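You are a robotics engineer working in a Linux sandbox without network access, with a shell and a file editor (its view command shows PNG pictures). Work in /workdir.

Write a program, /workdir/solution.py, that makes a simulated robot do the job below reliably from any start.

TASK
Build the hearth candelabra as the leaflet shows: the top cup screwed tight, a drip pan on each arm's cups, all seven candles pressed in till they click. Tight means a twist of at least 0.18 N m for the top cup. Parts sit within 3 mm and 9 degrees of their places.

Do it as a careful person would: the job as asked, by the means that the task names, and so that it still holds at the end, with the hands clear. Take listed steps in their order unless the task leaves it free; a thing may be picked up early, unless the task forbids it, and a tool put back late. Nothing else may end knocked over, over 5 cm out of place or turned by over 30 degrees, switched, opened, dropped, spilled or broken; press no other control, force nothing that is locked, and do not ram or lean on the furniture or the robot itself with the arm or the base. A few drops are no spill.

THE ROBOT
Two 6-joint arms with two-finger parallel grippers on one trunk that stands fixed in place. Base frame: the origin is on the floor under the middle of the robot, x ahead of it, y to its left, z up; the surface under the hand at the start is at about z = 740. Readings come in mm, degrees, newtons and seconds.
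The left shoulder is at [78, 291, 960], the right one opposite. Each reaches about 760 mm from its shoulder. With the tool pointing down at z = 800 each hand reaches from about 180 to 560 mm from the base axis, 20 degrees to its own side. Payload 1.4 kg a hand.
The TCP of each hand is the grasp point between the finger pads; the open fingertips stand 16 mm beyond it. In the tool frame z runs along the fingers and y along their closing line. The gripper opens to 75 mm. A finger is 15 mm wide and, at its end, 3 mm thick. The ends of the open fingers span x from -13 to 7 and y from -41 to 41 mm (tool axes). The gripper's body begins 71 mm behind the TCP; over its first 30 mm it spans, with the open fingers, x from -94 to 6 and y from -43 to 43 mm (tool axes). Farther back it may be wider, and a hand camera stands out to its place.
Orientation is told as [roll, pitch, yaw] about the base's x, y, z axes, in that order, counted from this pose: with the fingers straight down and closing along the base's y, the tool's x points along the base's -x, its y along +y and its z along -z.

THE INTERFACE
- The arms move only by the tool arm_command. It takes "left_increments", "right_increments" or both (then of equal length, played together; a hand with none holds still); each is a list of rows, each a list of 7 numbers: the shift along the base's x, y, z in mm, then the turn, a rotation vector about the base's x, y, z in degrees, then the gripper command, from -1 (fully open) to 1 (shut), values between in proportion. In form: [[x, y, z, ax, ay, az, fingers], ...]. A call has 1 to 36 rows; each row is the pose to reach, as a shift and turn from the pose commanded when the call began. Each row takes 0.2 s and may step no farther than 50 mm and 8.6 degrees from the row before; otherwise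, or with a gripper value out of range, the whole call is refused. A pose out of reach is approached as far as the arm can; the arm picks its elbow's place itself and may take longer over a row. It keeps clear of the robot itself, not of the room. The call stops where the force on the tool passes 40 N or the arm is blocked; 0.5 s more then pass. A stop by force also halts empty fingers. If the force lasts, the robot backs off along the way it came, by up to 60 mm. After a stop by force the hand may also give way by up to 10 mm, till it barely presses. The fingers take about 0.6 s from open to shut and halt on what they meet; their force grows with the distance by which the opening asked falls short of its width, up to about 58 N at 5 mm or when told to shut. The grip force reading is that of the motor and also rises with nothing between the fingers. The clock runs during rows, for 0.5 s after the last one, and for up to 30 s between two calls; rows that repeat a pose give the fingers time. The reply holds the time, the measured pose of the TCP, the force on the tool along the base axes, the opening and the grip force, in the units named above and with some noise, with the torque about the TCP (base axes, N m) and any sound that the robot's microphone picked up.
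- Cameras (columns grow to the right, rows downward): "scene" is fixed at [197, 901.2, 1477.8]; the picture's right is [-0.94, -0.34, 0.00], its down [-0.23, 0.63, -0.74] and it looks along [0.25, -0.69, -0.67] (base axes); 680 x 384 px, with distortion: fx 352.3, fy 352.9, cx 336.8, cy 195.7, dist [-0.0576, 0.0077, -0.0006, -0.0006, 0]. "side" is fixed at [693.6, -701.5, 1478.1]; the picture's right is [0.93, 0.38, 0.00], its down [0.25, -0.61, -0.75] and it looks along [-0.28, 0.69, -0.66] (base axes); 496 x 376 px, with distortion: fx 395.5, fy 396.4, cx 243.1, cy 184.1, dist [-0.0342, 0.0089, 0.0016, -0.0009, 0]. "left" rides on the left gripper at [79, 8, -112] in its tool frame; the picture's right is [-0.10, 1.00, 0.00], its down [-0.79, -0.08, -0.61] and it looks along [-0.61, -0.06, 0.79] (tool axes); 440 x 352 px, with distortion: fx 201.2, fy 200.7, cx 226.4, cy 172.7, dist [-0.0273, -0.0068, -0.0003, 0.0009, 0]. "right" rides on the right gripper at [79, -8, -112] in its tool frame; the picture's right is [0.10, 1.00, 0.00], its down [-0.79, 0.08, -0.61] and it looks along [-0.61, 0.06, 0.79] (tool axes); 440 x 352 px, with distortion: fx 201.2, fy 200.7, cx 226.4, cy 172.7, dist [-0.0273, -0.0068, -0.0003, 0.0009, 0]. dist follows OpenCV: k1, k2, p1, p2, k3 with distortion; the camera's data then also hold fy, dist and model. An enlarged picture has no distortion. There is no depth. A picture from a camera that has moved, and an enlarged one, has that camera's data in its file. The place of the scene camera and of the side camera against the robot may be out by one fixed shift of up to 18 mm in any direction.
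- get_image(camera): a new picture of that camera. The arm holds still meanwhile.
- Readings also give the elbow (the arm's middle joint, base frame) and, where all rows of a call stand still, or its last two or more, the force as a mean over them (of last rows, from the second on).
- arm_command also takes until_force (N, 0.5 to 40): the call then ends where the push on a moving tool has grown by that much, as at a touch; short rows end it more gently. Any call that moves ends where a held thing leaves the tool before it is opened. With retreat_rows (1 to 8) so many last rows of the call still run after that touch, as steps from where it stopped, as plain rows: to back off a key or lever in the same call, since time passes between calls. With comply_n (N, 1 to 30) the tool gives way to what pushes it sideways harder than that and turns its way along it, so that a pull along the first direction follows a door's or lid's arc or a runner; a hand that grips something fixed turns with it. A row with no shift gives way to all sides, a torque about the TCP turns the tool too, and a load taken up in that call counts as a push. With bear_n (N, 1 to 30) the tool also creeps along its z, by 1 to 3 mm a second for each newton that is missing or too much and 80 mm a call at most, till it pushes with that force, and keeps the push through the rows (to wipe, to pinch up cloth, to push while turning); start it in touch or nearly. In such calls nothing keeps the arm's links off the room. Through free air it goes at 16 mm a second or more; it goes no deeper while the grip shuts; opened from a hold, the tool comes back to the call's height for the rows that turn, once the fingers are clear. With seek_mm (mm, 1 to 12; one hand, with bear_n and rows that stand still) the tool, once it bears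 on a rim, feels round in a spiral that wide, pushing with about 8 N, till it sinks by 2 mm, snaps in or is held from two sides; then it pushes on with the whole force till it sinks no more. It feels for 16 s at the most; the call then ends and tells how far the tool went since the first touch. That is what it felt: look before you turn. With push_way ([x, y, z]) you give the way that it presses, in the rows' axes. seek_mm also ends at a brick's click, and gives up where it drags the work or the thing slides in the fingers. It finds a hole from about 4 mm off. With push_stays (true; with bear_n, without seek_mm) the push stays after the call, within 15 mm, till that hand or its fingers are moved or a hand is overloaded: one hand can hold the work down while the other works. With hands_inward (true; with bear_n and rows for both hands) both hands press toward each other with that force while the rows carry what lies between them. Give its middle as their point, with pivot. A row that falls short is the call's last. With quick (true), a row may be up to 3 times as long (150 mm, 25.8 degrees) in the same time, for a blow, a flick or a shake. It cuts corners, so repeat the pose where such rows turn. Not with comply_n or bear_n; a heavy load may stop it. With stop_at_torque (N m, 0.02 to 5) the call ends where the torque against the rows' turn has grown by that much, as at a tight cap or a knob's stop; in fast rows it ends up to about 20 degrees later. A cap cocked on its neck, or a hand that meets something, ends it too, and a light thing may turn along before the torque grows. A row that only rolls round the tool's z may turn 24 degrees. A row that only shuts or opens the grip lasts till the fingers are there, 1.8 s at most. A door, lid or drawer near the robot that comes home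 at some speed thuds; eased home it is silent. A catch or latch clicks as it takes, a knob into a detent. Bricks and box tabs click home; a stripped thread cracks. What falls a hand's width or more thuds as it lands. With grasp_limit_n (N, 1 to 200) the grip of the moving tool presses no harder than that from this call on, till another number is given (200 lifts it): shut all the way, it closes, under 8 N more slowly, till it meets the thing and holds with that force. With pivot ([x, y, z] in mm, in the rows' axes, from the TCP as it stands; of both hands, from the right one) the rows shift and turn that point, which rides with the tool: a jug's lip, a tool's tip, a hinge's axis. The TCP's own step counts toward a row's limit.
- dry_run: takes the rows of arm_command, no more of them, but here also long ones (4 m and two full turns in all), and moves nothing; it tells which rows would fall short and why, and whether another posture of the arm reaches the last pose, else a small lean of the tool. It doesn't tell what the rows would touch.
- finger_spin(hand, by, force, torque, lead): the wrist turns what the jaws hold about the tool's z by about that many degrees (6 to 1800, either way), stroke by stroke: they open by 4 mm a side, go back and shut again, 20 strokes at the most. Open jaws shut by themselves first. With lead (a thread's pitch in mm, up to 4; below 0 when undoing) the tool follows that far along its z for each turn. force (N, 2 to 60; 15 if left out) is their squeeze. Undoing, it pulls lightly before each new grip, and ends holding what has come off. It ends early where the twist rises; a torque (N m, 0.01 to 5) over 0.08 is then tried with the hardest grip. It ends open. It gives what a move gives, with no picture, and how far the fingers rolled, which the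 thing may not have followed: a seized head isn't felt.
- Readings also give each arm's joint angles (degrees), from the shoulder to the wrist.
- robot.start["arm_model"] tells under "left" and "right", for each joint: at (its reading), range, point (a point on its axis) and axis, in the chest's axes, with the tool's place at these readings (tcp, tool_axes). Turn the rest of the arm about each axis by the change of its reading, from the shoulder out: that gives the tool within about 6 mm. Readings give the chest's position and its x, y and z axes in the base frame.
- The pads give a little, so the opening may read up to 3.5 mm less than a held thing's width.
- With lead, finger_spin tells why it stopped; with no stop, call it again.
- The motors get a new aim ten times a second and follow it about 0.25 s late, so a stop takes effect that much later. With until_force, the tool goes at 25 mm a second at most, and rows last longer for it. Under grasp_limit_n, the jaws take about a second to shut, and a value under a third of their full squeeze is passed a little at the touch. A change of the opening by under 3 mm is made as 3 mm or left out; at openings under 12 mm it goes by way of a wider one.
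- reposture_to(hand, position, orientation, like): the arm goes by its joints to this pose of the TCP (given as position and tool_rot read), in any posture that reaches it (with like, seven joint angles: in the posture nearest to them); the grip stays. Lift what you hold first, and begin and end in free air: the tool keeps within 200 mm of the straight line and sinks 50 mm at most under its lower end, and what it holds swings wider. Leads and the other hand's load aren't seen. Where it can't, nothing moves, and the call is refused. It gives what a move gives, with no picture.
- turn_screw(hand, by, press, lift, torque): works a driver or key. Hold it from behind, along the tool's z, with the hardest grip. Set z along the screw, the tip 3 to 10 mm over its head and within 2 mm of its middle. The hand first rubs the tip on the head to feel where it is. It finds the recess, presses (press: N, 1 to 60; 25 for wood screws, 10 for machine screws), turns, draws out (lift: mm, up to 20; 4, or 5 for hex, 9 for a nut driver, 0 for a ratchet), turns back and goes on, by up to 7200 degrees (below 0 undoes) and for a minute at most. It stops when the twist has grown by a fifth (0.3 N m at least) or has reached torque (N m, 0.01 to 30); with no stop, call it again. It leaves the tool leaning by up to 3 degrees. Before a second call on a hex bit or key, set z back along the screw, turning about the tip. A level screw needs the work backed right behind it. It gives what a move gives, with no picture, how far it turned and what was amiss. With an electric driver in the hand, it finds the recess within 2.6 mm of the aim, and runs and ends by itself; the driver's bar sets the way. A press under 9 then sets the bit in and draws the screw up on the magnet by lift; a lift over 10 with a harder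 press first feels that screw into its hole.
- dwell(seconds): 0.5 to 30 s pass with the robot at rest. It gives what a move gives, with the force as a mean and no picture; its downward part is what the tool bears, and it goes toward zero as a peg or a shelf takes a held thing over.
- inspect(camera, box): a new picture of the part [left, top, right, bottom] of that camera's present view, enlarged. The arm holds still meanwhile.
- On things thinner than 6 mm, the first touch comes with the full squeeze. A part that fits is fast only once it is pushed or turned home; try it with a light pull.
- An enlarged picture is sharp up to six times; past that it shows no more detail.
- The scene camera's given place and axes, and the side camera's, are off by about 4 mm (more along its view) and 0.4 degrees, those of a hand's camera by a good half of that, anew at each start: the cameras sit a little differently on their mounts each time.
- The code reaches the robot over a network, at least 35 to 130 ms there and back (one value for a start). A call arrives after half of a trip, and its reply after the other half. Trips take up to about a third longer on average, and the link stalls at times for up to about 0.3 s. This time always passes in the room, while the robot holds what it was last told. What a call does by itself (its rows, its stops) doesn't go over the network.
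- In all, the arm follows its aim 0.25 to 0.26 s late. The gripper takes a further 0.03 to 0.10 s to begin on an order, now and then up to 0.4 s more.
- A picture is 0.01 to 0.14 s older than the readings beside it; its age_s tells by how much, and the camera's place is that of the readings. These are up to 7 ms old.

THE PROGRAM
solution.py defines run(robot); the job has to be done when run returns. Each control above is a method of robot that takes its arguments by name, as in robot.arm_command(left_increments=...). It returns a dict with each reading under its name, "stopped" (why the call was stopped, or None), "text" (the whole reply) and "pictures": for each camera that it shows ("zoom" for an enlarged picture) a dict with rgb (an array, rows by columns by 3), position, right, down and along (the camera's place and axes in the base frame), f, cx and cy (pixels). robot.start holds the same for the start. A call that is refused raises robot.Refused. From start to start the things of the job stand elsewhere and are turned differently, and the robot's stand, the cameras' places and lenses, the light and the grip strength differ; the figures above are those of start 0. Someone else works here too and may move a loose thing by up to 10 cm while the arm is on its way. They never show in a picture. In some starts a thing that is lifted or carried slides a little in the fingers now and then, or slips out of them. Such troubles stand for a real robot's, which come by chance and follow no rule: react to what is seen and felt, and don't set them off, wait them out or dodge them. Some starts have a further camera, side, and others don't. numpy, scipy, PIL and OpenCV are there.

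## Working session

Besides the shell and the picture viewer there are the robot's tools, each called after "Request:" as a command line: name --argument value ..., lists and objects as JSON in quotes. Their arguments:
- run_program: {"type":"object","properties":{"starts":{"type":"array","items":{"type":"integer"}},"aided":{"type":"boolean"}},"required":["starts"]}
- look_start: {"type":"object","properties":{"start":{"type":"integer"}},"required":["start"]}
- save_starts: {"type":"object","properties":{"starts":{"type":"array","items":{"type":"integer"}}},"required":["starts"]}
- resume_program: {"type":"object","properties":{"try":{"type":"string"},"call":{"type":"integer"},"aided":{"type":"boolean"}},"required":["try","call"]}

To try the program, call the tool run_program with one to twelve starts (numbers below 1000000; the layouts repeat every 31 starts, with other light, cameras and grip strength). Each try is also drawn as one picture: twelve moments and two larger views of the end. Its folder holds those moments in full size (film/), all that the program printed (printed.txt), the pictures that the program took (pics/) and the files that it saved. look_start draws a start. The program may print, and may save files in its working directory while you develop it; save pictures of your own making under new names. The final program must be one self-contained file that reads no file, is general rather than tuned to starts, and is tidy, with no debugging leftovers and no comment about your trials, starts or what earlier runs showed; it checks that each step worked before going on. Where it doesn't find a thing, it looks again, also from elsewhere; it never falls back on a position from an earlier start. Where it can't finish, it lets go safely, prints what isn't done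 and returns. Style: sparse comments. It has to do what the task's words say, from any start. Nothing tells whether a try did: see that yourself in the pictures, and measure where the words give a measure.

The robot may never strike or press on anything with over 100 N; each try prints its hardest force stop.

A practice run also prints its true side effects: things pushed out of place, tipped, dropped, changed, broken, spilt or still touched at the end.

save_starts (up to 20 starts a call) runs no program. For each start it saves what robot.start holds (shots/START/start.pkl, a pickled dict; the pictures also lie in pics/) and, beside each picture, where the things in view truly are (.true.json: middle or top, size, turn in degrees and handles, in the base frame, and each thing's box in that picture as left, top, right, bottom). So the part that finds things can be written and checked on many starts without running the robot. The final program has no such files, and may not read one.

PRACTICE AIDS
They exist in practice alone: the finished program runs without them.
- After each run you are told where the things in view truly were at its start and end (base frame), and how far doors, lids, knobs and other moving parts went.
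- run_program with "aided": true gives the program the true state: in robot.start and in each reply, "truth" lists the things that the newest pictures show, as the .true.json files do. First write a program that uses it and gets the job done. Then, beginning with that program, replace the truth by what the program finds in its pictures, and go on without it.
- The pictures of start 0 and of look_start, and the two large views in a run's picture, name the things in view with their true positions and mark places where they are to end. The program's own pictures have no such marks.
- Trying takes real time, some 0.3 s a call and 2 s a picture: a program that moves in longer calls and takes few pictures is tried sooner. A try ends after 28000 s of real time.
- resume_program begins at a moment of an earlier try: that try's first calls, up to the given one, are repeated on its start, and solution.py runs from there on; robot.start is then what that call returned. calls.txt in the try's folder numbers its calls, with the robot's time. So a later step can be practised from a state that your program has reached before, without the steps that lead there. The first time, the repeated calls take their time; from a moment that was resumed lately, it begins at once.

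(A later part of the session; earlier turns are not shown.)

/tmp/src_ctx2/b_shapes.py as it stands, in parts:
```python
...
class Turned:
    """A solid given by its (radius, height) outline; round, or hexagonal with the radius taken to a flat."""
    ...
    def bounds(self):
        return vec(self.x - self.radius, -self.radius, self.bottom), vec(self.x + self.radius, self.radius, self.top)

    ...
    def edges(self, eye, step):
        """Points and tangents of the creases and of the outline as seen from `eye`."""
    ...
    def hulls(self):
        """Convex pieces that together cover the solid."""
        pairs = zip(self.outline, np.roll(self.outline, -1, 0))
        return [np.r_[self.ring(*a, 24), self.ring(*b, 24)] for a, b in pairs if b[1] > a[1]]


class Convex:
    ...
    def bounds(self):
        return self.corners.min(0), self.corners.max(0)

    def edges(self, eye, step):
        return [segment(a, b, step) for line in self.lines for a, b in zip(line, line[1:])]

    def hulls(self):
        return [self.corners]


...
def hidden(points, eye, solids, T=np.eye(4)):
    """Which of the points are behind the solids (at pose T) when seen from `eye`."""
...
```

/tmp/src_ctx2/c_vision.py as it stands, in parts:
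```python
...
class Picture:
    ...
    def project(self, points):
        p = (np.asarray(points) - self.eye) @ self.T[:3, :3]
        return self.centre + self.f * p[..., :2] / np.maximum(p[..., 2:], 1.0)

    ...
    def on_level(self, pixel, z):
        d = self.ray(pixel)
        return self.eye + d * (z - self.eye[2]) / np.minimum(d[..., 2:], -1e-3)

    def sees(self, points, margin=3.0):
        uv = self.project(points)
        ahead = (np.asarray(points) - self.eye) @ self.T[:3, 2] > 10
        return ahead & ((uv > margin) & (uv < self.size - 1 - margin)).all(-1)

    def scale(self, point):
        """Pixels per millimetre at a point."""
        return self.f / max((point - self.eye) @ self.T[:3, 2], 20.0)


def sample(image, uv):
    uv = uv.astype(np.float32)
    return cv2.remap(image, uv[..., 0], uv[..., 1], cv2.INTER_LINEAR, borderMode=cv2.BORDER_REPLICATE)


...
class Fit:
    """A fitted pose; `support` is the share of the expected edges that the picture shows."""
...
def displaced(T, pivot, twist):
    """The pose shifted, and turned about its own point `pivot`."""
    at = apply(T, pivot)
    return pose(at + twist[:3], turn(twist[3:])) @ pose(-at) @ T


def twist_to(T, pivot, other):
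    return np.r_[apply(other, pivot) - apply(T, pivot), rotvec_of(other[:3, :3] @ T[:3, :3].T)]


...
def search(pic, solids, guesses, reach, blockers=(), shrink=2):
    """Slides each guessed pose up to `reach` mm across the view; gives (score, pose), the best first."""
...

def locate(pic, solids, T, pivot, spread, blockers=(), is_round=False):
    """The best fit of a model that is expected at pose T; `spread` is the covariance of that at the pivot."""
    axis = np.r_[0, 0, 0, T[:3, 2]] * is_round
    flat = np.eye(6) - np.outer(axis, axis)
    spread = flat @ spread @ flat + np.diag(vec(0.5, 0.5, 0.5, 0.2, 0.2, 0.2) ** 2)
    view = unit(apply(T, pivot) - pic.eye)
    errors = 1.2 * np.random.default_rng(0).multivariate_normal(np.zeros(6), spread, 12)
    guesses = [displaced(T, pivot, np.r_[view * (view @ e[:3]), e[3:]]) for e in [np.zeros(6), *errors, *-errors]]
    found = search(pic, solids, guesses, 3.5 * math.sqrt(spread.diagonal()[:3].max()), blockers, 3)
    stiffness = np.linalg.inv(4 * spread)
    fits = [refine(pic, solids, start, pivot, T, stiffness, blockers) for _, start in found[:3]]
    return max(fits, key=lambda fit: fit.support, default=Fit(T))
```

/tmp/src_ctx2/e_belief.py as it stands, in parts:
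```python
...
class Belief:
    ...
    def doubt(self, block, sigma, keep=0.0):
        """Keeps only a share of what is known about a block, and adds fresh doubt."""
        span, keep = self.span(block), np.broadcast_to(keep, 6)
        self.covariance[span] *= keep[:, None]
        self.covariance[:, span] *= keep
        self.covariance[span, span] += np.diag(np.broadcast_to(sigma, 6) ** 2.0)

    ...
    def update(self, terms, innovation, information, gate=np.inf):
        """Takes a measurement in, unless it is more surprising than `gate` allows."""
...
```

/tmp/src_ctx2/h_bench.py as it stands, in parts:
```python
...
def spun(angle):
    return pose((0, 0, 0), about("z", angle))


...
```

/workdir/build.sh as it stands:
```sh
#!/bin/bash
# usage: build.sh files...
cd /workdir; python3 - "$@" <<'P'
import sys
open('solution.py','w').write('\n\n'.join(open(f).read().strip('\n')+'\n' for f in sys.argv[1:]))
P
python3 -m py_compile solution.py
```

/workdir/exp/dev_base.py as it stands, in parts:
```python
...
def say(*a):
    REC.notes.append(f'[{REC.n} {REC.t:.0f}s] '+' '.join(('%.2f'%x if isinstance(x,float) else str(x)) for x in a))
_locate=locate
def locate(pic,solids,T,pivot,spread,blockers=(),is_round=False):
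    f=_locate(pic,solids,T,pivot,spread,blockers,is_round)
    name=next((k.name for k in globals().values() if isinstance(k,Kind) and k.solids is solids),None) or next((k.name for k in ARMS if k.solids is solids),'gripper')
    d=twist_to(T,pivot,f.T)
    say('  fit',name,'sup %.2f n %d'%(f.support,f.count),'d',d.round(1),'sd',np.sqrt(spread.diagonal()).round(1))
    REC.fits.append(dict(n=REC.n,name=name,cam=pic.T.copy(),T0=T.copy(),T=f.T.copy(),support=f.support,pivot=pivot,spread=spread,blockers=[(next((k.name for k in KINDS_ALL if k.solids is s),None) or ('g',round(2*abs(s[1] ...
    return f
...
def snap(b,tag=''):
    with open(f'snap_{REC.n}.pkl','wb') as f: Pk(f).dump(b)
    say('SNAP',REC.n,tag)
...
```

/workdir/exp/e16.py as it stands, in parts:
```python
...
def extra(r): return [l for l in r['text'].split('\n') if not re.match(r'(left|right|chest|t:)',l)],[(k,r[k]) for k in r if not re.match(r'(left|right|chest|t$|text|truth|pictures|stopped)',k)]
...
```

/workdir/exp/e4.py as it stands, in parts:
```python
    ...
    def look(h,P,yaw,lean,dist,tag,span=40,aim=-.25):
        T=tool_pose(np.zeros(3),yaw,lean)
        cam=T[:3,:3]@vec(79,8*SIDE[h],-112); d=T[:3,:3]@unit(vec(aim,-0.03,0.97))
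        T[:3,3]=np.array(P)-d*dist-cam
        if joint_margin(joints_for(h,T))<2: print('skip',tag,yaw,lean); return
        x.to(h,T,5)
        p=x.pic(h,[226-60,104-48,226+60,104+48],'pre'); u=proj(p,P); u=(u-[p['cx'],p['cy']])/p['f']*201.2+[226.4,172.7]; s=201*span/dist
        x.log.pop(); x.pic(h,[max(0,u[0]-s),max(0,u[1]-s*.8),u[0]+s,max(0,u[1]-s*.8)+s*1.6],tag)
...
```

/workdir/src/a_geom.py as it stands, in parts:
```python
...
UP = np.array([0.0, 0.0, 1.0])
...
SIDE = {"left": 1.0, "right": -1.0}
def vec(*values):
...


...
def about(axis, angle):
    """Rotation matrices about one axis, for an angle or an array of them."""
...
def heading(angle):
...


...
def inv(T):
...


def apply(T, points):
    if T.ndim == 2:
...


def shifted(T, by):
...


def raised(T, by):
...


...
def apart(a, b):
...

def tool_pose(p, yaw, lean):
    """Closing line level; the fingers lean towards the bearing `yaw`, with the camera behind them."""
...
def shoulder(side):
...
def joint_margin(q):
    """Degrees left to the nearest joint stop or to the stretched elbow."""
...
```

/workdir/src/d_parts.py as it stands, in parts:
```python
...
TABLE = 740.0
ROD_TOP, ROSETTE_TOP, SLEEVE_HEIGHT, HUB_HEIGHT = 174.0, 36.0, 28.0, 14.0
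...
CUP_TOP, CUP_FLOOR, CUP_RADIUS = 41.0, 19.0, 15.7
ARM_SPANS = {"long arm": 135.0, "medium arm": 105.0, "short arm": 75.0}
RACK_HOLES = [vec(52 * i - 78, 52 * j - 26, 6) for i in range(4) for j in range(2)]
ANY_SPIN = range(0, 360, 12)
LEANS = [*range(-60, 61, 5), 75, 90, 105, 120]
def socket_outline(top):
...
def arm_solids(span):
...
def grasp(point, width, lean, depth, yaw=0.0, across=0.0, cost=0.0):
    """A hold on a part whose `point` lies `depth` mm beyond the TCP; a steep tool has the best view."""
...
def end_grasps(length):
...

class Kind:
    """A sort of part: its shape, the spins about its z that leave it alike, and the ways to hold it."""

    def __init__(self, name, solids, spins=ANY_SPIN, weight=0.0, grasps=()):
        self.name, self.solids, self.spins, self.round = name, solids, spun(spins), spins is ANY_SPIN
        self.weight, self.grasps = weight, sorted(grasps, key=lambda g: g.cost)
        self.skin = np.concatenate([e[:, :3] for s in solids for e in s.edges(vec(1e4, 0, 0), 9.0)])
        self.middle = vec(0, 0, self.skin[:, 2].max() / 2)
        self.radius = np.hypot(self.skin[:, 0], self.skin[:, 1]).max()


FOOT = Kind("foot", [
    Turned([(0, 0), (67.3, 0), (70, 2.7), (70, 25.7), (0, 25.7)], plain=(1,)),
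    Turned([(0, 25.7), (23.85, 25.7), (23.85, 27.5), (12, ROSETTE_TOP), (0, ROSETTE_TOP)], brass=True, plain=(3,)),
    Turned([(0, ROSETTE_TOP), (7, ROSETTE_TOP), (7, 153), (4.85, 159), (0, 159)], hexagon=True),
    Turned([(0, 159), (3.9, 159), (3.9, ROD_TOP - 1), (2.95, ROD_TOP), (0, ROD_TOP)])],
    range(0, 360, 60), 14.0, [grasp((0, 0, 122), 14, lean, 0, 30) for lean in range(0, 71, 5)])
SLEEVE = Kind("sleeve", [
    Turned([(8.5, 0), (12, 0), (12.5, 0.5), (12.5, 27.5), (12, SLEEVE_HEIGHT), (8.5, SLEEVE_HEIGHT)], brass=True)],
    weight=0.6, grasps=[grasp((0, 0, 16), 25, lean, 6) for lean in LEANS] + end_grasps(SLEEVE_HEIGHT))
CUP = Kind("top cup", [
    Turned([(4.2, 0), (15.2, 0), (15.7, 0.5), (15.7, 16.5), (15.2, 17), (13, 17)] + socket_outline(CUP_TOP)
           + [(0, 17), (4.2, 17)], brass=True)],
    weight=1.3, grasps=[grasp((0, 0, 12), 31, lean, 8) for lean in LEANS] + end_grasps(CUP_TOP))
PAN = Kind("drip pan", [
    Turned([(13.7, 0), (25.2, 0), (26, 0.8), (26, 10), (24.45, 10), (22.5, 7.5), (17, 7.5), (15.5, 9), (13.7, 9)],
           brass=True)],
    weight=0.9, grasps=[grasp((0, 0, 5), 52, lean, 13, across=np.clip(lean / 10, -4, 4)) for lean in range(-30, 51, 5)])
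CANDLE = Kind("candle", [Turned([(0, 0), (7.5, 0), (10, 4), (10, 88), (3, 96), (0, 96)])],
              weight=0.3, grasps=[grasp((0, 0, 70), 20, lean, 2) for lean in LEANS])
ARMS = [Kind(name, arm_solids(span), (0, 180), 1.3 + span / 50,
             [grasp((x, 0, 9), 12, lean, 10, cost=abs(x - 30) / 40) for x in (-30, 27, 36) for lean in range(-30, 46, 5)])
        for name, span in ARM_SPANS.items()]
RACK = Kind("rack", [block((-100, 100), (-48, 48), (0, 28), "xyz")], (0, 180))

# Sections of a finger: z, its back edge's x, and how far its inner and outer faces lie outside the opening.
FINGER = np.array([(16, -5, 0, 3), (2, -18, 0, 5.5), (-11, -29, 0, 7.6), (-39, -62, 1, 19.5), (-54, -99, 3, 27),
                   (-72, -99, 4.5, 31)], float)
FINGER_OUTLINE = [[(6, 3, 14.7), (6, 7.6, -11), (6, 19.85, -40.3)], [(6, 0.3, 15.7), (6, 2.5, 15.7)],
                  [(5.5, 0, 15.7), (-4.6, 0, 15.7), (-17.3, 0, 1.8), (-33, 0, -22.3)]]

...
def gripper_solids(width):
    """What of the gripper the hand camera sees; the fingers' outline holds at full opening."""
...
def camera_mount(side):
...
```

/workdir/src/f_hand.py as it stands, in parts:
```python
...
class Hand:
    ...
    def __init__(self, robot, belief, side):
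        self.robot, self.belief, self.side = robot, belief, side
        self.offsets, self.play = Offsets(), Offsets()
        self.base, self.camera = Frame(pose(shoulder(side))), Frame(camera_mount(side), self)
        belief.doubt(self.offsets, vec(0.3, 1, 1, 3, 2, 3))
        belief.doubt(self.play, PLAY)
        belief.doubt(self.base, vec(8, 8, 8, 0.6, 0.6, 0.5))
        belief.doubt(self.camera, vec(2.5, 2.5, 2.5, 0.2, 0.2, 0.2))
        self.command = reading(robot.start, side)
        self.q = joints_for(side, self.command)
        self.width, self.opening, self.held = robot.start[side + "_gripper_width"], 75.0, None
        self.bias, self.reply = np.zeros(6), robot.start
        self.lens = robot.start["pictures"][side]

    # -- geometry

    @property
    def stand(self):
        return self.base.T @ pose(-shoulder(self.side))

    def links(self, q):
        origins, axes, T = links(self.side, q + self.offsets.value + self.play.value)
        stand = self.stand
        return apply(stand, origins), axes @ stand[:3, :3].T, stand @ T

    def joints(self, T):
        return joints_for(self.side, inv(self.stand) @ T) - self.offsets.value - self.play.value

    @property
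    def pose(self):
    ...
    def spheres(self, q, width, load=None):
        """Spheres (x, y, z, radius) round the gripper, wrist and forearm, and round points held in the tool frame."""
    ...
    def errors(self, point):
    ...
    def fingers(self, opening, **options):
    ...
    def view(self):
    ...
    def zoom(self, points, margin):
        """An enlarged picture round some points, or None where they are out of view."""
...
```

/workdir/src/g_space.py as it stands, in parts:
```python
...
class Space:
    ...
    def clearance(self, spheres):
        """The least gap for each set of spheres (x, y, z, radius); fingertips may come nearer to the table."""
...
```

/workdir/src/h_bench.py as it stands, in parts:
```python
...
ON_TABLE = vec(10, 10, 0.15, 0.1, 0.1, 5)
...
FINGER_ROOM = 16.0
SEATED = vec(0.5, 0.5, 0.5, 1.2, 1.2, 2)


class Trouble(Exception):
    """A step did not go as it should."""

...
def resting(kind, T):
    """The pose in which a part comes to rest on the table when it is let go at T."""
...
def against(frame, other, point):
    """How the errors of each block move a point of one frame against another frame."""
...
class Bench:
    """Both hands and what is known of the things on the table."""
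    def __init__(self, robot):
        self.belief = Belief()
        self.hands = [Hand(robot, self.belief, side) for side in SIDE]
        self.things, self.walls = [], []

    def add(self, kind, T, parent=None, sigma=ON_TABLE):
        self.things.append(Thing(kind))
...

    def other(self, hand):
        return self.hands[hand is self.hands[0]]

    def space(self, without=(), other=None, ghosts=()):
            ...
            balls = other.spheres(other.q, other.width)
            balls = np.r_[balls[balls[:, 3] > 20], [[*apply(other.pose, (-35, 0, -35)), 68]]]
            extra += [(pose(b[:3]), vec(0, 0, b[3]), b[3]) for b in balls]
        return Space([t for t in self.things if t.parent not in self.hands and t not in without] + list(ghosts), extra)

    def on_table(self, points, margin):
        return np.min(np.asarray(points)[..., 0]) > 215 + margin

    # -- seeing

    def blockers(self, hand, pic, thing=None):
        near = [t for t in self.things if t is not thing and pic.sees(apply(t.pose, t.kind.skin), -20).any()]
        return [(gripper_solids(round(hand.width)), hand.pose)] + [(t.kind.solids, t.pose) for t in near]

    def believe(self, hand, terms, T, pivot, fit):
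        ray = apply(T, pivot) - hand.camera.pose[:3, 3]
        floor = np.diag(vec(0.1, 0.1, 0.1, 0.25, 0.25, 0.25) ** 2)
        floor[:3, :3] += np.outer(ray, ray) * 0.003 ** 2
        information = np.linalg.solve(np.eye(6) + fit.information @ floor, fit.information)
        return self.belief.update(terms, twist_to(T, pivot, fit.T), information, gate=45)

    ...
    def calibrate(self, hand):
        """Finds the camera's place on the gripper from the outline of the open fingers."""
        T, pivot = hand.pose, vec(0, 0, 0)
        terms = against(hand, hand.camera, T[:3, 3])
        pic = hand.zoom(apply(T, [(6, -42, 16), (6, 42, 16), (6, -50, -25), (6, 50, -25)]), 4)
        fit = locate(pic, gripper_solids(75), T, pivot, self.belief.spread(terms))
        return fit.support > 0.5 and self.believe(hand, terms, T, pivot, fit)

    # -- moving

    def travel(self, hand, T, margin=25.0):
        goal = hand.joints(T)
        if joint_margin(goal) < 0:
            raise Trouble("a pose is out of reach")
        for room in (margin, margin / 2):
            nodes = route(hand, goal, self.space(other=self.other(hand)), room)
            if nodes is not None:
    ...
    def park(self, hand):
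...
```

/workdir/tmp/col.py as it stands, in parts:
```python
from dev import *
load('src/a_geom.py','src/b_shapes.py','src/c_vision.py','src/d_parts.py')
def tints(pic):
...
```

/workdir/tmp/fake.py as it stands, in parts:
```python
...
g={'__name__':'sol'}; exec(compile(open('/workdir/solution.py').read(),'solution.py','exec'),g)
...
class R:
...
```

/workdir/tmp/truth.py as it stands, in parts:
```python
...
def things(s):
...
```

View /workdir/tmp/a.png

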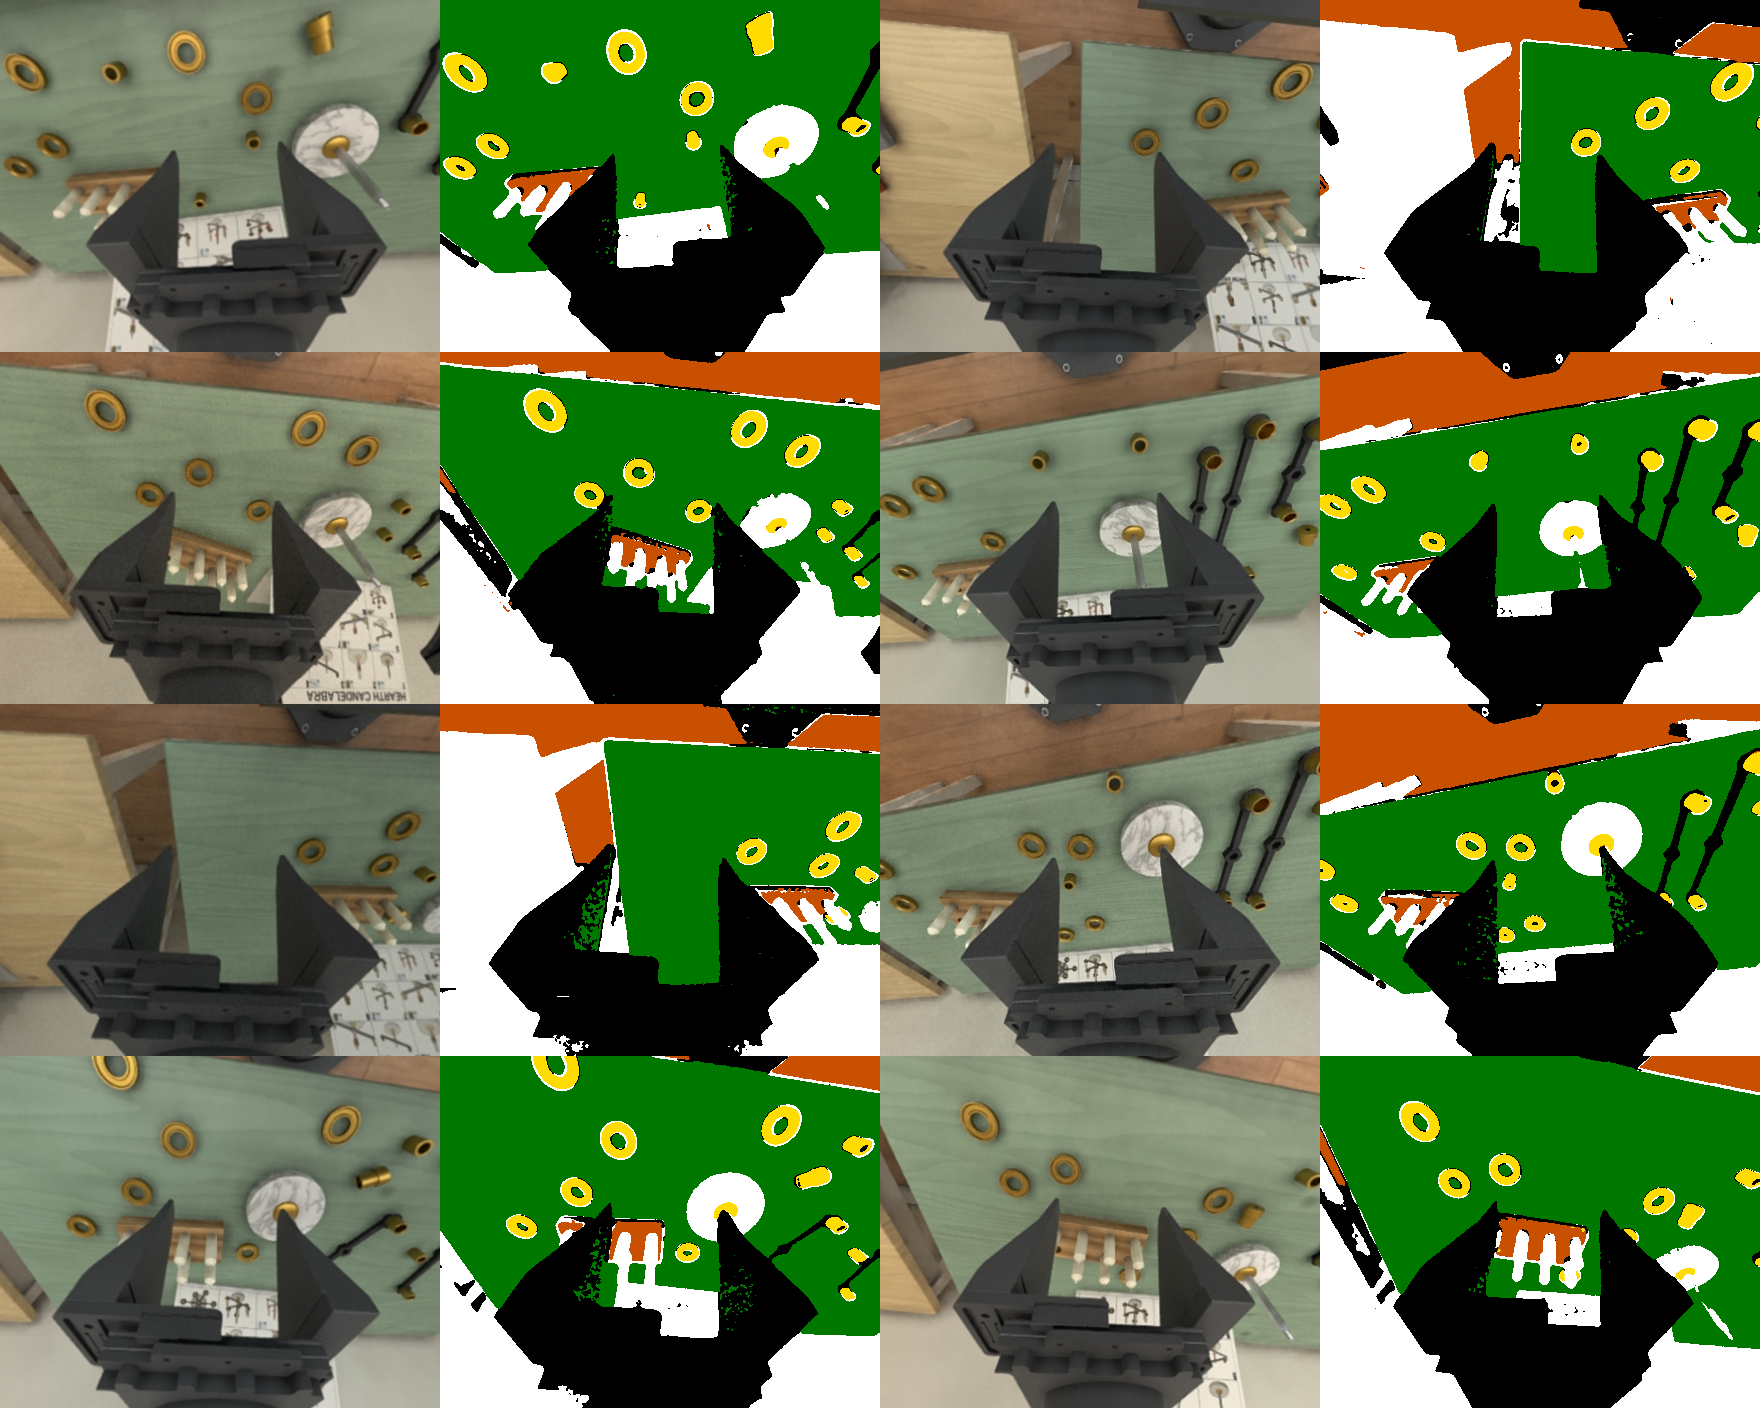

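```bash
cd /workdir && cp -r src /tmp/src_ctx3 && python3 - <<'E'
p='src/d_parts.py'; s=open(p).read()
old=s[s.index('class Kind:'):s.index('# Sections of a finger')]
new='''class Kind:
    """A sort of part: its shape, the spins about its z that leave it alike, the tilts it rests at, its grasps."""

    def __init__(self, name, solids, spins=ANY_SPIN, tilts=(0,), weight=0.0, grasps=()):
        self.name, self.solids, self.spins, self.round = name, solids, spun(spins), spins is ANY_SPIN
        self.tilts, self.weight, self.grasps = tilts, weight, sorted(grasps, key=lambda g: g.cost)
        self.skin = np.concatenate([e[:, :3] for s in solids for e in s.edges(vec(1e4, 0, 0), 9.0)])
        self.middle = vec(0, 0, self.skin[:, 2].max() / 2)
        self.radius = np.hypot(self.skin[:, 0], self.skin[:, 1]).max()
        self.patches = [s for s in solids if s.brass] or solids
        self.spot = sum(self.patches[0].bounds()) / 2


FOOT = Kind("foot", [
    Turned([(0, 0), (67.3, 0), (70, 2.7), (70, 25.7), (0, 25.7)], plain=(1,)),
    Turned([(0, 25.7), (23.85, 25.7), (23.85, 27.5), (12, ROSETTE_TOP), (0, ROSETTE_TOP)], brass=True, plain=(3,)),
    Turned([(0, ROSETTE_TOP), (7, ROSETTE_TOP), (7, 153), (4.85, 159), (0, 159)], hexagon=True),
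    Turned([(0, 159), (3.9, 159), (3.9, ROD_TOP - 1), (2.95, ROD_TOP), (0, ROD_TOP)])],
    range(0, 360, 60), weight=14.0, grasps=[grasp((0, 0, 122), 14, lean, 0, 30) for lean in range(0, 71, 5)])
SLEEVE = Kind("sleeve", [
    Turned([(8.5, 0), (12, 0), (12.5, 0.5), (12.5, 27.5), (12, SLEEVE_HEIGHT), (8.5, SLEEVE_HEIGHT)], brass=True)],
    tilts=(0, 90), weight=0.6, grasps=[grasp((0, 0, 16), 25, lean, 6) for lean in LEANS] + end_grasps(SLEEVE_HEIGHT))
CUP = Kind("top cup", [
    Turned([(4.2, 0), (15.2, 0), (15.7, 0.5), (15.7, 16.5), (15.2, 17), (13, 17)] + socket_outline(CUP_TOP)
           + [(0, 17), (4.2, 17)], brass=True)],
    tilts=(0, 90, 180), weight=1.3, grasps=[grasp((0, 0, 12), 31, lean, 8) for lean in LEANS] + end_grasps(CUP_TOP))
PAN = Kind("drip pan", [
    Turned([(13.7, 0), (25.2, 0), (26, 0.8), (26, 10), (24.45, 10), (22.5, 7.5), (17, 7.5), (15.5, 9), (13.7, 9)],
           brass=True)],
    tilts=(0, 180), weight=0.9,
    grasps=[grasp((0, 0, 5), 52, lean, 13, across=np.clip(lean / 10, -4, 4)) for lean in range(-30, 51, 5)])
CANDLE = Kind("candle", [Turned([(0, 0), (7.5, 0), (10, 4), (10, 88), (3, 96), (0, 96)])],
              tilts=(0, 90), weight=0.3, grasps=[grasp((0, 0, 70), 20, lean, 2) for lean in LEANS])
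ARMS = [Kind(name, arm_solids(span), (0, 180), weight=1.3 + span / 50,
             grasps=[grasp((x, 0, 9), 12, lean, 10, cost=abs(x - 30) / 40)
                     for x in (-30, 27, 36) for lean in range(-30, 46, 5)])
        for name, span in ARM_SPANS.items()]
RACK = Kind("rack", [block((-100, 100), (-48, 48), (0, 28), "xyz")], (0, 180))
INVENTORY = {RACK: 1, FOOT: 1, **dict.fromkeys(ARMS, 1), CUP: 1, PAN: 6, SLEEVE: 3, CANDLE: 7}

'''
s=s.replace(old,new); open(p,'w').write(s)

p='src/c_vision.py'; s=open(p).read()
s=s.replace('def locate(pic, solids, T, pivot, spread, blockers=(), is_round=False):','def locate(pic, solids, T, pivot, spread, blockers=(), is_round=False, reach=np.inf):')
s=s.replace('found = search(pic, solids, guesses, 3.5 * math.sqrt(spread.diagonal()[:3].max()), blockers, 3)','found = search(pic, solids, guesses, min(reach, 3.5 * deviation(spread)), blockers, 3)')
s=s.replace('''def locate(''','''def deviation(spread):
    return math.sqrt(spread.diagonal()[:3].max())


def locate(''',1)
s+='''

# ---------------------------------------------------------------- colours and outlines

def tints(pic):
    red, green, blue = np.moveaxis(np.log(pic.smooth + 6), 2, 0)
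    return np.dstack([green - red, green - blue, green])


def colour_masks(pic, table_tint):
    """Sorts the pixels by their tint against the table's."""
    a, b, light = np.moveaxis(tints(pic) - table_tint, 2, 0)
    brass = (b > 0.28) & (b > -0.9 * a) & (light > -1.5)
    wood = (a < -0.3) & ~brass & (light > -1)
    return {"table": (np.abs(a) < 0.09) & (np.abs(b) < 0.12) & (light > -1), "brass": brass, "wood": wood,
            "pale": (a < -0.09) & ~brass & ~wood & (light > -0.5)}


def morph(mask, how, pixels):
    kernel = cv2.getStructuringElement(cv2.MORPH_ELLIPSE, (2 * int(pixels) + 1,) * 2)
    return cv2.morphologyEx(mask.astype(np.uint8), how, kernel) > 0


def filled(pic, outlines):
    mask = np.zeros(pic.rgb.shape[:2], np.uint8)
    for outline in outlines:
        cv2.fillConvexPoly(mask, cv2.convexHull(np.round(outline).astype(np.int32)), 1)
    return mask > 0


def cover(pic, items):
    """The pixels that are covered by some (solids, pose) pairs."""
    pieces = (apply(T, hull) for solids, T in items for solid in solids for hull in solid.hulls())
    return filled(pic, (pic.project(P) for P in pieces if ((P - pic.eye) @ pic.T[:3, 2] > 5).any()))


def blobs(mask):
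    """The pixels of each patch of a mask, the largest first."""
    count, labels = cv2.connectedComponents(morph(mask, cv2.MORPH_OPEN, 1).astype(np.uint8))
    return sorted((np.argwhere(labels == k)[:, ::-1] for k in range(1, count)), key=len, reverse=True)


def share(mask, pixels):
    return mask[pixels[:, 1], pixels[:, 0]].mean()
'''
open(p,'w').write(s)
E
cat > src/i_scan.py <<'E'
# ---------------------------------------------------------------- finding things on the table

COLOURS = {"wood": [RACK], "brass": [FOOT, *ARMS, CUP, PAN, SLEEVE], "pale": [CANDLE]}
AREAS = {"wood": (3000, 40000), "brass": (200, 9000), "pale": (250, 5000)}
# From where to look: the bearing (outward) and distance from the shoulder, the height, the tool's turn and its lean.
OUTLOOKS = [(10, 270, 1060, 0, 0), (10, 430, 1060, -10, 10), (-30, 440, 1060, 30, 10), (-35, 290, 1040, 35, 0),
            (0, 380, 1080, 65, 0), (25, 380, 1060, 30, 5), (0, 400, 1060, -70, 0), (-25, 410, 1040, -45, 0),
            (-25, 540, 1020, 0, 25), (5, 540, 1020, 0, 25), (5, 250, 1020, 0, -20), (-45, 300, 1020, 30, -15)]


def in_sight(hand, pic, kind, T):
    """The share of a thing that is in the picture and not behind the gripper."""
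    points = apply(T, kind.skin)
    return np.mean(pic.sees(points) & ~hidden(points, pic.eye, gripper_solids(round(hand.width)), hand.pose))


def resting_poses(kind, tilt, pic, pixel):
    """A thing's poses, all round, with its most striking spot on a pixel."""
    period = 360 if tilt == 90 or kind in ARMS else 360 // len(kind.spins)
    for yaw in (0,) if kind.round and tilt != 90 else range(0, period, 10):
        T = resting(kind, pose((0, 0, 0), about("z", yaw) @ about("y", tilt)))
        spot = apply(T, kind.spot)
        yield shifted(T, pic.on_level(pixel, spot[2]) - spot)


def agreement(pic, mask, kind, T, blockers):
    """How well the patches of a colour and the thing's parts of that colour cover each other."""
    model, shown = cover(pic, [(kind.patches, T)]), mask.astype(np.uint8)
    cv2.drawContours(shown, cv2.findContours(shown, cv2.RETR_EXTERNAL, cv2.CHAIN_APPROX_SIMPLE)[0], -1, 1, -1)
    near = morph(model, cv2.MORPH_DILATE, min(8 * pic.scale(T[:3, 3]), 30)) & ~cover(pic, blockers)
    return (near & model & (shown > 0)).sum() / ((near & (model | (shown > 0))).sum() + 1)


def best_match(bench, hand, pic, colour, choices):
    """The (kind, fit) that explains a picture best among choices of (kind, poses), or None."""
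    blockers, mask = bench.blockers(hand, pic), colour_masks(pic, hand.table_tint)[colour]
    rough = [(*found, kind) for kind, poses in choices
             for found in search(pic, kind.solids, poses, 60 if kind is RACK else 15, blockers, 3)[:1]]
    best, most = None, 0
    for _, T, kind in sorted(rough, key=lambda item: -item[0])[:4]:
        spread = bench.belief.spread(hand.camera.errors(apply(T, kind.spot))) + np.diag(vec(4, 4, 0, 0, 0, 4) ** 2)
        fit = locate(pic, kind.solids, T, kind.spot, spread, blockers, kind.round, 10)
        agreed = agreement(pic, mask, kind, fit.T, blockers)
        say("    match", kind.name, round(T[2, 2]), _, fit.support, agreed)
        if fit.support > 0.42 and agreed > 0.45 and fit.support + agreed > most:
            best, most = (kind, fit), fit.support + agreed
    return best


def identify(bench, hand, wide, pixel, colour):
    """Looks closely at a patch of colour, and adds the thing that it turns out to be."""
    pic = hand.zoom([wide.on_level(pixel, TABLE + 20)], 150 if colour == "wood" else 65)
    kinds = [kind for kind in COLOURS[colour] if kind not in ARMS[1:]]
    match = pic and best_match(bench, hand, pic, colour, [(kind, list(resting_poses(kind, tilt, wide, pixel)))
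                                                          for kind in kinds for tilt in kind.tilts])
    if match and match[0] in ARMS:
        cup = match[1].T @ pose(match[0].spot)
        choices = [(kind, cup @ spun((-4, -2, 0, 2, 4)) @ pose(-kind.spot)) for kind in ARMS]
        choices = [(kind, poses) for kind, poses in choices if in_sight(hand, wide, kind, poses[2]) > 0.85]
        pic = choices and hand.zoom(apply(choices[0][1][2], choices[0][0].skin), 15)
        match = pic and best_match(bench, hand, pic, colour, choices)
    if not match or match[0] not in bench.missing() or in_sight(hand, wide, match[0], match[1].T) < 0.6:
        return
    kind, fit = match
    thing = bench.add(kind, displaced(resting(kind, fit.T), kind.spot, np.zeros(6)), sigma=ON_TABLE * [5, 5, 1, 1, 1, 3])
    if not bench.believe(hand, pic, against(thing, hand.camera, apply(thing.pose, kind.spot)), thing.pose, kind.spot, fit):
        bench.forget(thing)
    elif kind is RACK:
        count_candles(bench, hand, thing)
    say("  found", kind.name, thing in bench.things, thing.middle)


def count_candles(bench, hand, rack):
    eye = apply(inv(rack.pose), hand.camera.pose[:3, 3])
    for hole in sorted(RACK_HOLES, key=lambda hole: np.linalg.norm(hole - eye)):
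        T = rack.pose @ pose(hole)
        if CANDLE in bench.missing() and all(apart(t.pose, T) > 15 for t in bench.things):
            candle = bench.add(CANDLE, T, rack, SEATED)
            if not bench.measure(hand, candle, least=0.55, shift=None):
                bench.forget(candle)


def scan(bench, hand):
    """Takes a wide picture, forgets the things that are gone from it and looks for those that are missing."""
    pic = hand.view()
    gripper = morph(cover(pic, bench.blockers(hand, pic)[:1]), cv2.MORPH_DILATE, 4)
    if hand.table_tint is None:
        x, y, _ = np.moveaxis(pic.on_level(np.dstack(np.indices(gripper.shape)[::-1]), TABLE), 2, 0)
        hand.table_tint = np.median(tints(pic)[~gripper & (np.abs(x - 450) < 150) & (np.abs(y) < 450)], 0)
    masks = colour_masks(pic, hand.table_tint)
    table = morph(masks["table"], cv2.MORPH_OPEN, 2) & ~gripper
    for thing in [t for t in bench.things if t.parent is None and in_sight(hand, pic, t.kind, t.pose) > 0.6]:
        if deviation(bench.belief.spread(against(thing, hand.camera, thing.middle))) > 3:
            bench.measure(hand, thing, shift=None)
            pic.T = hand.camera.pose
        own = cover(pic, [(thing.kind.solids, thing.pose)]) & ~gripper
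        if (own & table).sum() > 0.7 * own.sum():
            bench.forget(thing)
    for rack in bench.of(RACK):
        if in_sight(hand, pic, RACK, raised(rack.pose, 70)) > 0.6:
            count_candles(bench, hand, rack)
    inside, cut = filled(pic, [b for b in blobs(table) if len(b) > 400][:1]), gripper.copy()
    cut[[0, -1]] = cut[:, [0, -1]] = True
    for colour, kinds in COLOURS.items():
        mask = morph(masks[colour], cv2.MORPH_CLOSE, 8 if colour == "wood" else 1)
        for blob in blobs(mask & ~morph(cover(pic, bench.blockers(hand, pic)), cv2.MORPH_DILATE, 3)):
            area = len(blob) / pic.scale(pic.on_level(blob.mean(0), TABLE)) ** 2
            if (set(kinds) & bench.missing() and AREAS[colour][0] < area < AREAS[colour][1]
                    and share(inside, blob) > 0.4 and share(cut, blob) < 0.01
                    and share(cover(pic, bench.blockers(hand, pic)[1:]), blob) < 0.5):
                say("  seed", colour, pic.on_level(blob.mean(0), TABLE + 15), area)
                identify(bench, hand, pic, blob.mean(0), colour)
                pic.T = hand.camera.pose
    if deviation(bench.belief.spread(hand.camera.errors(pic.on_level(pic.centre, TABLE)))) < 12:
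        bench.chart(pic, table)


def look_from(bench, hand, outlook):
    azimuth, radius, height, yaw, lean = outlook
    p = shoulder(hand.side) * [1, 1, 0] + radius * heading(azimuth * SIDE[hand.side]) + height * UP
    T = tool_pose(p, (azimuth + yaw) * SIDE[hand.side], lean)
    hand.opening = 75.0
    with contextlib.suppress(Trouble):
        bench.travel(hand, T)
        scan(bench, hand)


def survey(bench, least=0):
    """Looks from so many places with each hand, and from more as long as something is missing."""
    for n, outlook in enumerate(OUTLOOKS):
        for hand in bench.hands:
            if n < least or bench.missing():
                look_from(bench, hand, outlook)
E
python3 - <<'E'
p='/workdir/src/h_bench.py'; s=open(p).read()
s=s.replace('''SEATED = vec(0.5, 0.5, 0.5, 1.2, 1.2, 2)
''','''SEATED = vec(0.5, 0.5, 0.5, 1.2, 1.2, 2)
SHIFTED = vec(12, 12, 0, 0, 0, 10)
SLID = vec(7, 0.5, 7, 4, 10, 4)
CELLS = np.dstack([*np.meshgrid(np.arange(100, 900, 10), np.arange(-900, 1000, 10)), np.full((190, 80), TABLE)])
''')
s=s.replace('''        self.things, self.walls = [], []
''','''        self.things, self.walls = [], []
        self.table, self.table_edges = np.zeros(CELLS.shape[:2], bool), None
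''')
s=s.replace('''    def other(self, hand):''','''    def forget(self, thing):
        for child in [t for t in self.things if t.parent is thing]:
            self.forget(child)
        self.things.remove(thing)

    def of(self, kind):
        return [t for t in self.things if t.kind is kind]

    def missing(self):
        return {kind for kind, count in INVENTORY.items() if len(self.of(kind)) < count}

    def other(self, hand):''')
old=s[s.index('    def on_table('):s.index('    # -- seeing')]
new='''    def chart(self, pic, table):
        """Adds the table's pixels to its map; what lies beyond the part of it that was seen counts as a wall."""
        self.table |= pic.sees(CELLS) & (sample(table.astype(np.float32), pic.project(CELLS)) > 0.9)
        for rows, columns in [blob.T[::-1] for blob in blobs(self.table)[:1]]:
            seen = CELLS[rows, columns, :2]
            self.table_edges = ConvexHull(seen).equations
            seen = np.concatenate([seen] + [apply(t.pose, t.kind.skin)[:, :2] + [15, 0] for t in self.things])
            ends = [(y, seen[np.abs(seen[:, 1] - y) < 25, 0].max(initial=0)) for y in range(-600, 801, 50)]
            self.walls = [(pose((max(x, 620) + 160, y, TABLE)), vec(150, 25, 240), 0.0) for y, x in ends]

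    def on_table(self, points, margin):
        return (np.asarray(points)[..., :2] @ self.table_edges[:, :2].T + self.table_edges[:, 2]).max() < -margin

'''
s=s.replace(old,new)
old=s[s.index('    def believe('):s.index('    # -- moving')]
new='''    def believe(self, hand, pic, terms, T, pivot, fit):
        ray = apply(T, pivot) - pic.eye
        floor = np.diag(vec(0.1, 0.1, 0.1, 0.25, 0.25, 0.25) ** 2)
        floor[:3, :3] += np.outer(ray, ray) * max(0.003, 0.9 / fit.count) ** 2
        information = np.linalg.solve(np.eye(6) + fit.information @ floor, fit.information)
        return self.belief.update(terms, twist_to(T, pivot, fit.T), information, gate=45)

    def sight(self, hand, thing, skin, extra):
        """Fits a thing to a close picture of a piece of its skin, with some more doubt about what it rests on."""
        pivot = (skin.min(0) + skin.max(0)) / 2
        terms = against(thing, hand.camera, apply(thing.pose, pivot))
        spread = self.belief.spread(terms)
        for block, J in terms:
            spread = spread + J * extra.get(block, 0) ** 2 @ J.T
        pic = hand.zoom(apply(thing.pose, skin), 3 + 2 * deviation(spread))
        if pic is None:
            return Fit(thing.pose), None
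        fit = locate(pic, thing.kind.solids, thing.pose, pivot, spread, self.blockers(hand, pic, thing), thing.kind.round)
        return fit, functools.partial(self.believe, hand, pic, terms, thing.pose, pivot, fit)

    def measure(self, hand, thing, around=None, least=0.45, shift=SHIFTED):
        """Looks closely at a thing, or at the piece of it round a point of its own; False if it isn't there."""
        skin = thing.kind.skin
        if around is not None:
            skin = skin[np.linalg.norm(skin - around, axis=1) < 45]
        fit, accept = self.sight(hand, thing, skin, {})
        if fit.support > 0.62 and accept():
            return True
        if accept and shift is not None:
            loose, accept_loose = self.sight(hand, thing, skin, {thing.root: shift})
            if loose.support > max(fit.support + 0.06 * (fit.support < 0.62) - 0.03 * (fit.support > 0.62), least + 0.05):
                self.belief.doubt(thing.root, shift, 1.0)
                return accept_loose()
        return fit.support > least and accept()

    def calibrate(self, hand):
        """Finds the camera's place on the gripper from the outline of the open fingers."""
        T, pivot = hand.pose, vec(0, 0, 0)
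        terms = against(hand, hand.camera, T[:3, 3])
        pic = hand.zoom(apply(T, [(6, -42, 16), (6, 42, 16), (6, -50, -25), (6, 50, -25)]), 4)
        fit = locate(pic, gripper_solids(75), T, pivot, self.belief.spread(terms))
        return fit.support > 0.5 and self.believe(hand, pic, terms, T, pivot, fit)

'''
s=s.replace(old,new); open(p,'w').write(s)
p='/workdir/src/e_belief.py'; s=open(p).read()
s=s.replace('''    @property
    def upright(self):''','''    @property
    def root(self):
        return self.parent.root if isinstance(self.parent, Thing) else self

    @property
    def upright(self):''')
open(p,'w').write(s)
p='/workdir/src/f_hand.py'; s=open(p).read()
s=s.replace('''        self.lens = robot.start["pictures"][side]
''','''        self.lens, self.table_tint = robot.start["pictures"][side], None
''')
open(p,'w').write(s)
p='/workdir/exp/dev_base.py'; s=open(p).read()
s=s.replace('def locate(pic,solids,T,pivot,spread,blockers=(),is_round=False):\n    f=_locate(pic,solids,T,pivot,spread,blockers,is_round)','def locate(pic,solids,T,pivot,spread,blockers=(),is_round=False,reach=np.inf):\n    f=_locate(pic,solids,T,pivot,spread,blockers,is_round,reach)')
s=s.replace("    say('  fit',name,","    if reach==np.inf: say('  fit',name,")
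open(p,'w').write(s)
E
cat > exp/e17.py <<'E'
def main(robot):
    b=Bench(robot)
    for h in b.hands: say('calib',b.calibrate(h))
    survey(b,4)
    say('missing',[k.name for k in b.missing()]); snap(b); print('missing',[k.name for k in b.missing()])
    h=b.hands[0]; b.park(b.hands[1]); b.travel(h,tool_pose((330,100,1000),-10,60)); pic=h.view()
    m=colour_masks(pic,h.table_tint)
E
./build.sh src/[a-k]*.py exp/dev_base.py exp/e17.py && python3 - <<'E'
import sys; sys.path.insert(0,'/workdir/tmp')
import fake; g=fake.g; np=g['np']
b=g['Bench'](fake.R(0))
for o in g['OUTLOOKS']:
    az,r,z,yaw,lean=o; p=g['shoulder']('left')*[1,1,0]+r*g['heading'](az)+z*g['UP']; q=b.hands[0].joints(g['tool_pose'](p,az+yaw,lean)); print(o,p.round(),q.round(),g['joint_margin'](q).round())
E
```

```text
(10, 270, 1060, 0, 0) [ 326.  347. 1060.] [10. 12. 73. 95. -0.  0.] -7.0
(10, 430, 1060, -10, 10) [ 483.  375. 1060.] [ 10.  50.  14. 106.  -2. -10.] -18.0
(-30, 440, 1060, 30, 10) [ 441.   80. 1060.] [-29.  50.  14. 106.   5.  29.] -18.0
(-35, 290, 1040, 35, 0) [ 298.  134. 1040.] [-31.  14.  75.  91.  -0.  31.] -3.0
(0, 380, 1080, 65, 0) [ 440.  300. 1080.] [  6.  46.  14. 119.  -0.  59.] -31.0
(25, 380, 1060, 30, 5) [ 404.  461. 1060.] [ 27.  41.  28. 106.   2.  28.] -18.0
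(0, 400, 1060, -70, 0) [ 460.  300. 1060.] [ -6.  49.  14. 116.  -0. -64.] -28.0
(-25, 410, 1040, -45, 0) [ 432.  127. 1040.] [-29.  52.  14. 113.  -0. -41.] -25.0
(-25, 540, 1020, 0, 25) [ 549.   72. 1020.] [-25.  57.  14.  84.  -0.  -0.] -12.0
(5, 540, 1020, 0, 25) [ 598.  347. 1020.] [ 5. 57. 14. 84.  0.  0.] -12.0
(5, 250, 1020, 0, -20) [ 309.  322. 1020.] [  5.  23.  75. 103.   0.  -0.] -15.0
(-45, 300, 1020, 30, -15) [ 272.   88. 1020.] [-38.  29.  64. 101.  -6.  23.] -13.0
```

```bash
cd /workdir && cat > tmp/look.py <<'E'
import sys; sys.path.insert(0,'/workdir/tmp')
import fake,itertools,pickle; g=fake.g; globals().update({k:v for k,v in g.items() if k!='__name__'})
b=Bench(fake.R(0)); h=b.hands[0]
X=np.array([(x,y,750) for x in range(210,741,30) for y in range(-60,760,30) if np.hypot(x-60,y-300)<720],float)
C=[]
for az,r,z,yaw,lean in itertools.product((-45,-30,-15,0,15,30),range(220,600,40),(980,1020,1060,1100,1140),(-75,-40,0,40,75),(-15,0,15,30,45)):
    p=shoulder('left')*[1,1,0]+r*heading(az)+z*UP; T=tool_pose(p,az+yaw,lean); q=h.joints(T)
    if joint_margin(q)<6 or p[1]<60: continue
    cam=T@camera_mount('left'); P=apply(inv(cam),X); uv=201*P[:,:2]/np.maximum(P[:,2:],1)+[226,173]
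    ok=(P[:,2]>0)&((uv>12)&(uv<[428,340])).all(1); d=X-cam[:3,3]; ok&=np.hypot(d[:,0],d[:,1])<1.25*-d[:,2]
    ok[ok]=~hidden(X[ok],cam[:3,3],gripper_solids(75),T)
    C.append(((az,r,z,yaw,lean),ok,np.hypot(d[:,0],d[:,1])/-d[:,2]))
print(len(C),len(X)); cnt=np.zeros(len(X))
for i in range(10):
    o,ok,ob=max(C,key=lambda c:(c[1]*0.3**cnt*(1.6-c[2])).sum()); cnt+=ok; print(o,ok.mean().round(2),(cnt>0).mean().round(2),(cnt>1).mean().round(2))
pickle.dump((X,C),open('/tmp/look.pkl','wb'))
for lean in (-15,0,15,30):
    print(lean,[(r,max([z for z in range(900,1250,10) if joint_margin(h.joints(tool_pose((60+r,300,z),0,lean)))>6],default=0)) for r in range(200,620,50)])
E
python3 tmp/look.py
```

```text
1688 487
(0, 340, 980, 40, 0) 0.53 0.53 0.0
(-30, 300, 980, 75, -15) 0.38 0.76 0.15
(30, 340, 1060, 0, 15) 0.5 0.95 0.42
(-30, 260, 980, 40, 0) 0.47 0.97 0.69
(30, 380, 1020, 40, 15) 0.37 0.99 0.87
(-45, 300, 980, 40, 0) 0.39 1.0 0.9
(15, 340, 980, 40, 0) 0.49 1.0 0.94
(-30, 460, 980, -40, 15) 0.21 1.0 0.99
(15, 340, 1060, 0, 15) 0.55 1.0 1.0
(15, 220, 980, 0, 0) 0.51 1.0 1.0
-15 [(200, 960), (250, 940), (300, 920), (350, 0), (400, 0), (450, 0), (500, 0), (550, 0), (600, 0)]
0 [(200, 1000), (250, 1000), (300, 990), (350, 970), (400, 940), (450, 0), (500, 0), (550, 0), (600, 0)]
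15 [(200, 1050), (250, 1060), (300, 1060), (350, 1050), (400, 1030), (450, 1000), (500, 930), (550, 0), (600, 0)]
30 [(200, 1110), (250, 1130), (300, 1140), (350, 1130), (400, 1120), (450, 1090), (500, 1040), (550, 970), (600, 0)]
```

```bash
cd /workdir && python3 - <<'E'
p='/workdir/src/i_scan.py'; s=open(p).read()
old=s[s.index('OUTLOOKS = '):s.index('def in_sight')]
new='''OUTLOOKS = [(20, 340, 1050, 0, 15), (0, 340, 980, 40, 0), (-30, 300, 980, 75, -15), (-30, 260, 980, 30, 0),
            (-30, 460, 980, -40, 15), (30, 380, 1020, 40, 15), (-5, 440, 1000, 0, 15), (-45, 300, 980, 10, 0),
            (-25, 500, 1030, 0, 30), (15, 220, 980, 0, 0), (5, 500, 1030, -40, 30), (-20, 380, 1100, 0, 30)]


'''
s=s.replace(old,new)
s=s.replace('''    with contextlib.suppress(Trouble):
        bench.travel(hand, T)
        scan(bench, hand)''','''    if bench.space(other=bench.other(hand)).clearance(hand.spheres(hand.joints(T), 75)) > 25:
        bench.travel(hand, T)
        scan(bench, hand)''')
s=s.replace('''    for n, outlook in enumerate(OUTLOOKS):
        for hand in bench.hands:
            if n < least or bench.missing():
                look_from(bench, hand, outlook)
''','''    for batch in (OUTLOOKS[:4], OUTLOOKS[4:8], OUTLOOKS[8:]):
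        for hand in hands:
            for outlook in batch:
                if bench.missing() or thorough and outlook in OUTLOOKS[:4]:
                    bench.park(bench.other(hand))
                    look_from(bench, hand, outlook)
''').replace('def survey(bench, least=0):','def survey(bench, hands, thorough=False):').replace('Looks from so many places with each hand, and from more as long as something is missing.','Looks from one place after another, as long as something is missing.')
open(p,'w').write(s)
E
sed -i 's/survey(b,4)/survey(b,b.hands,True)/' exp/e17.py; ./build.sh src/[a-k]*.py exp/dev_base.py exp/e17.py && python3 - <<'E'
import sys; sys.path.insert(0,'/workdir/tmp')
import fake; g=fake.g; np=g['np']
b=g['Bench'](fake.R(0))
print([g['joint_margin'](b.hands[0].joints(g['tool_pose'](g['shoulder']('left')*[1,1,0]+r*g['heading'](az)+z*g['UP'],az+yaw,lean))).round() for az,r,z,yaw,lean in g['OUTLOOKS']])
g['run'](fake.R(3))
E
tail -3 /tmp/fake/notes.txt
```

```text
[np.float64(9.0), np.float64(8.0), np.float64(7.0), np.float64(12.0), np.float64(6.0), np.float64(10.0), np.float64(10.0), np.float64(10.0), np.float64(18.0), np.float64(13.0), np.float64(-12.0), np.float64(16.0)]
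   ~~~~^^^^^
  File "solution.py", line 1596, in main
    survey(b,b.hands,True)
    ~~~~~~^^^^^^^^^^^^^^^^
  File "solution.py", line 1378, in survey
    look_from(bench, hand, outlook)
    ~~~~~~~~~^^^^^^^^^^^^^^^^^^^^^^
  File "solution.py", line 1367, in look_from
    bench.travel(hand, T)
    ~~~~~~~~~~~~^^^^^^^^^
  File "solution.py", line 1584, in g
    r=f(s,*a,**k)
  File "solution.py", line 1134, in travel
    raise Trouble("a pose is out of reach")
sol.Trouble: a pose is out of reach

calls 81 real 32 cpu 32
    raise Trouble("a pose is out of reach")
sol.Trouble: a pose is out of reach
```

```bash
cd /workdir && python3 - <<'E'
p='/workdir/src/i_scan.py'; s=open(p).read()
s=s.replace('(5, 500, 1030, -40, 30)','(5, 460, 1010, -25, 25)')
s=s.replace('''    if bench.space(other=bench.other(hand)).clearance(hand.spheres(hand.joints(T), 75)) > 25:''','''    q = hand.joints(T)
    if joint_margin(q) > 0 and bench.space(other=bench.other(hand)).clearance(hand.spheres(q, 75)) > 25:''')
open(p,'w').write(s)
E
./build.sh src/[a-k]*.py exp/dev_base.py exp/e17.py
```

```text
(no output)
```

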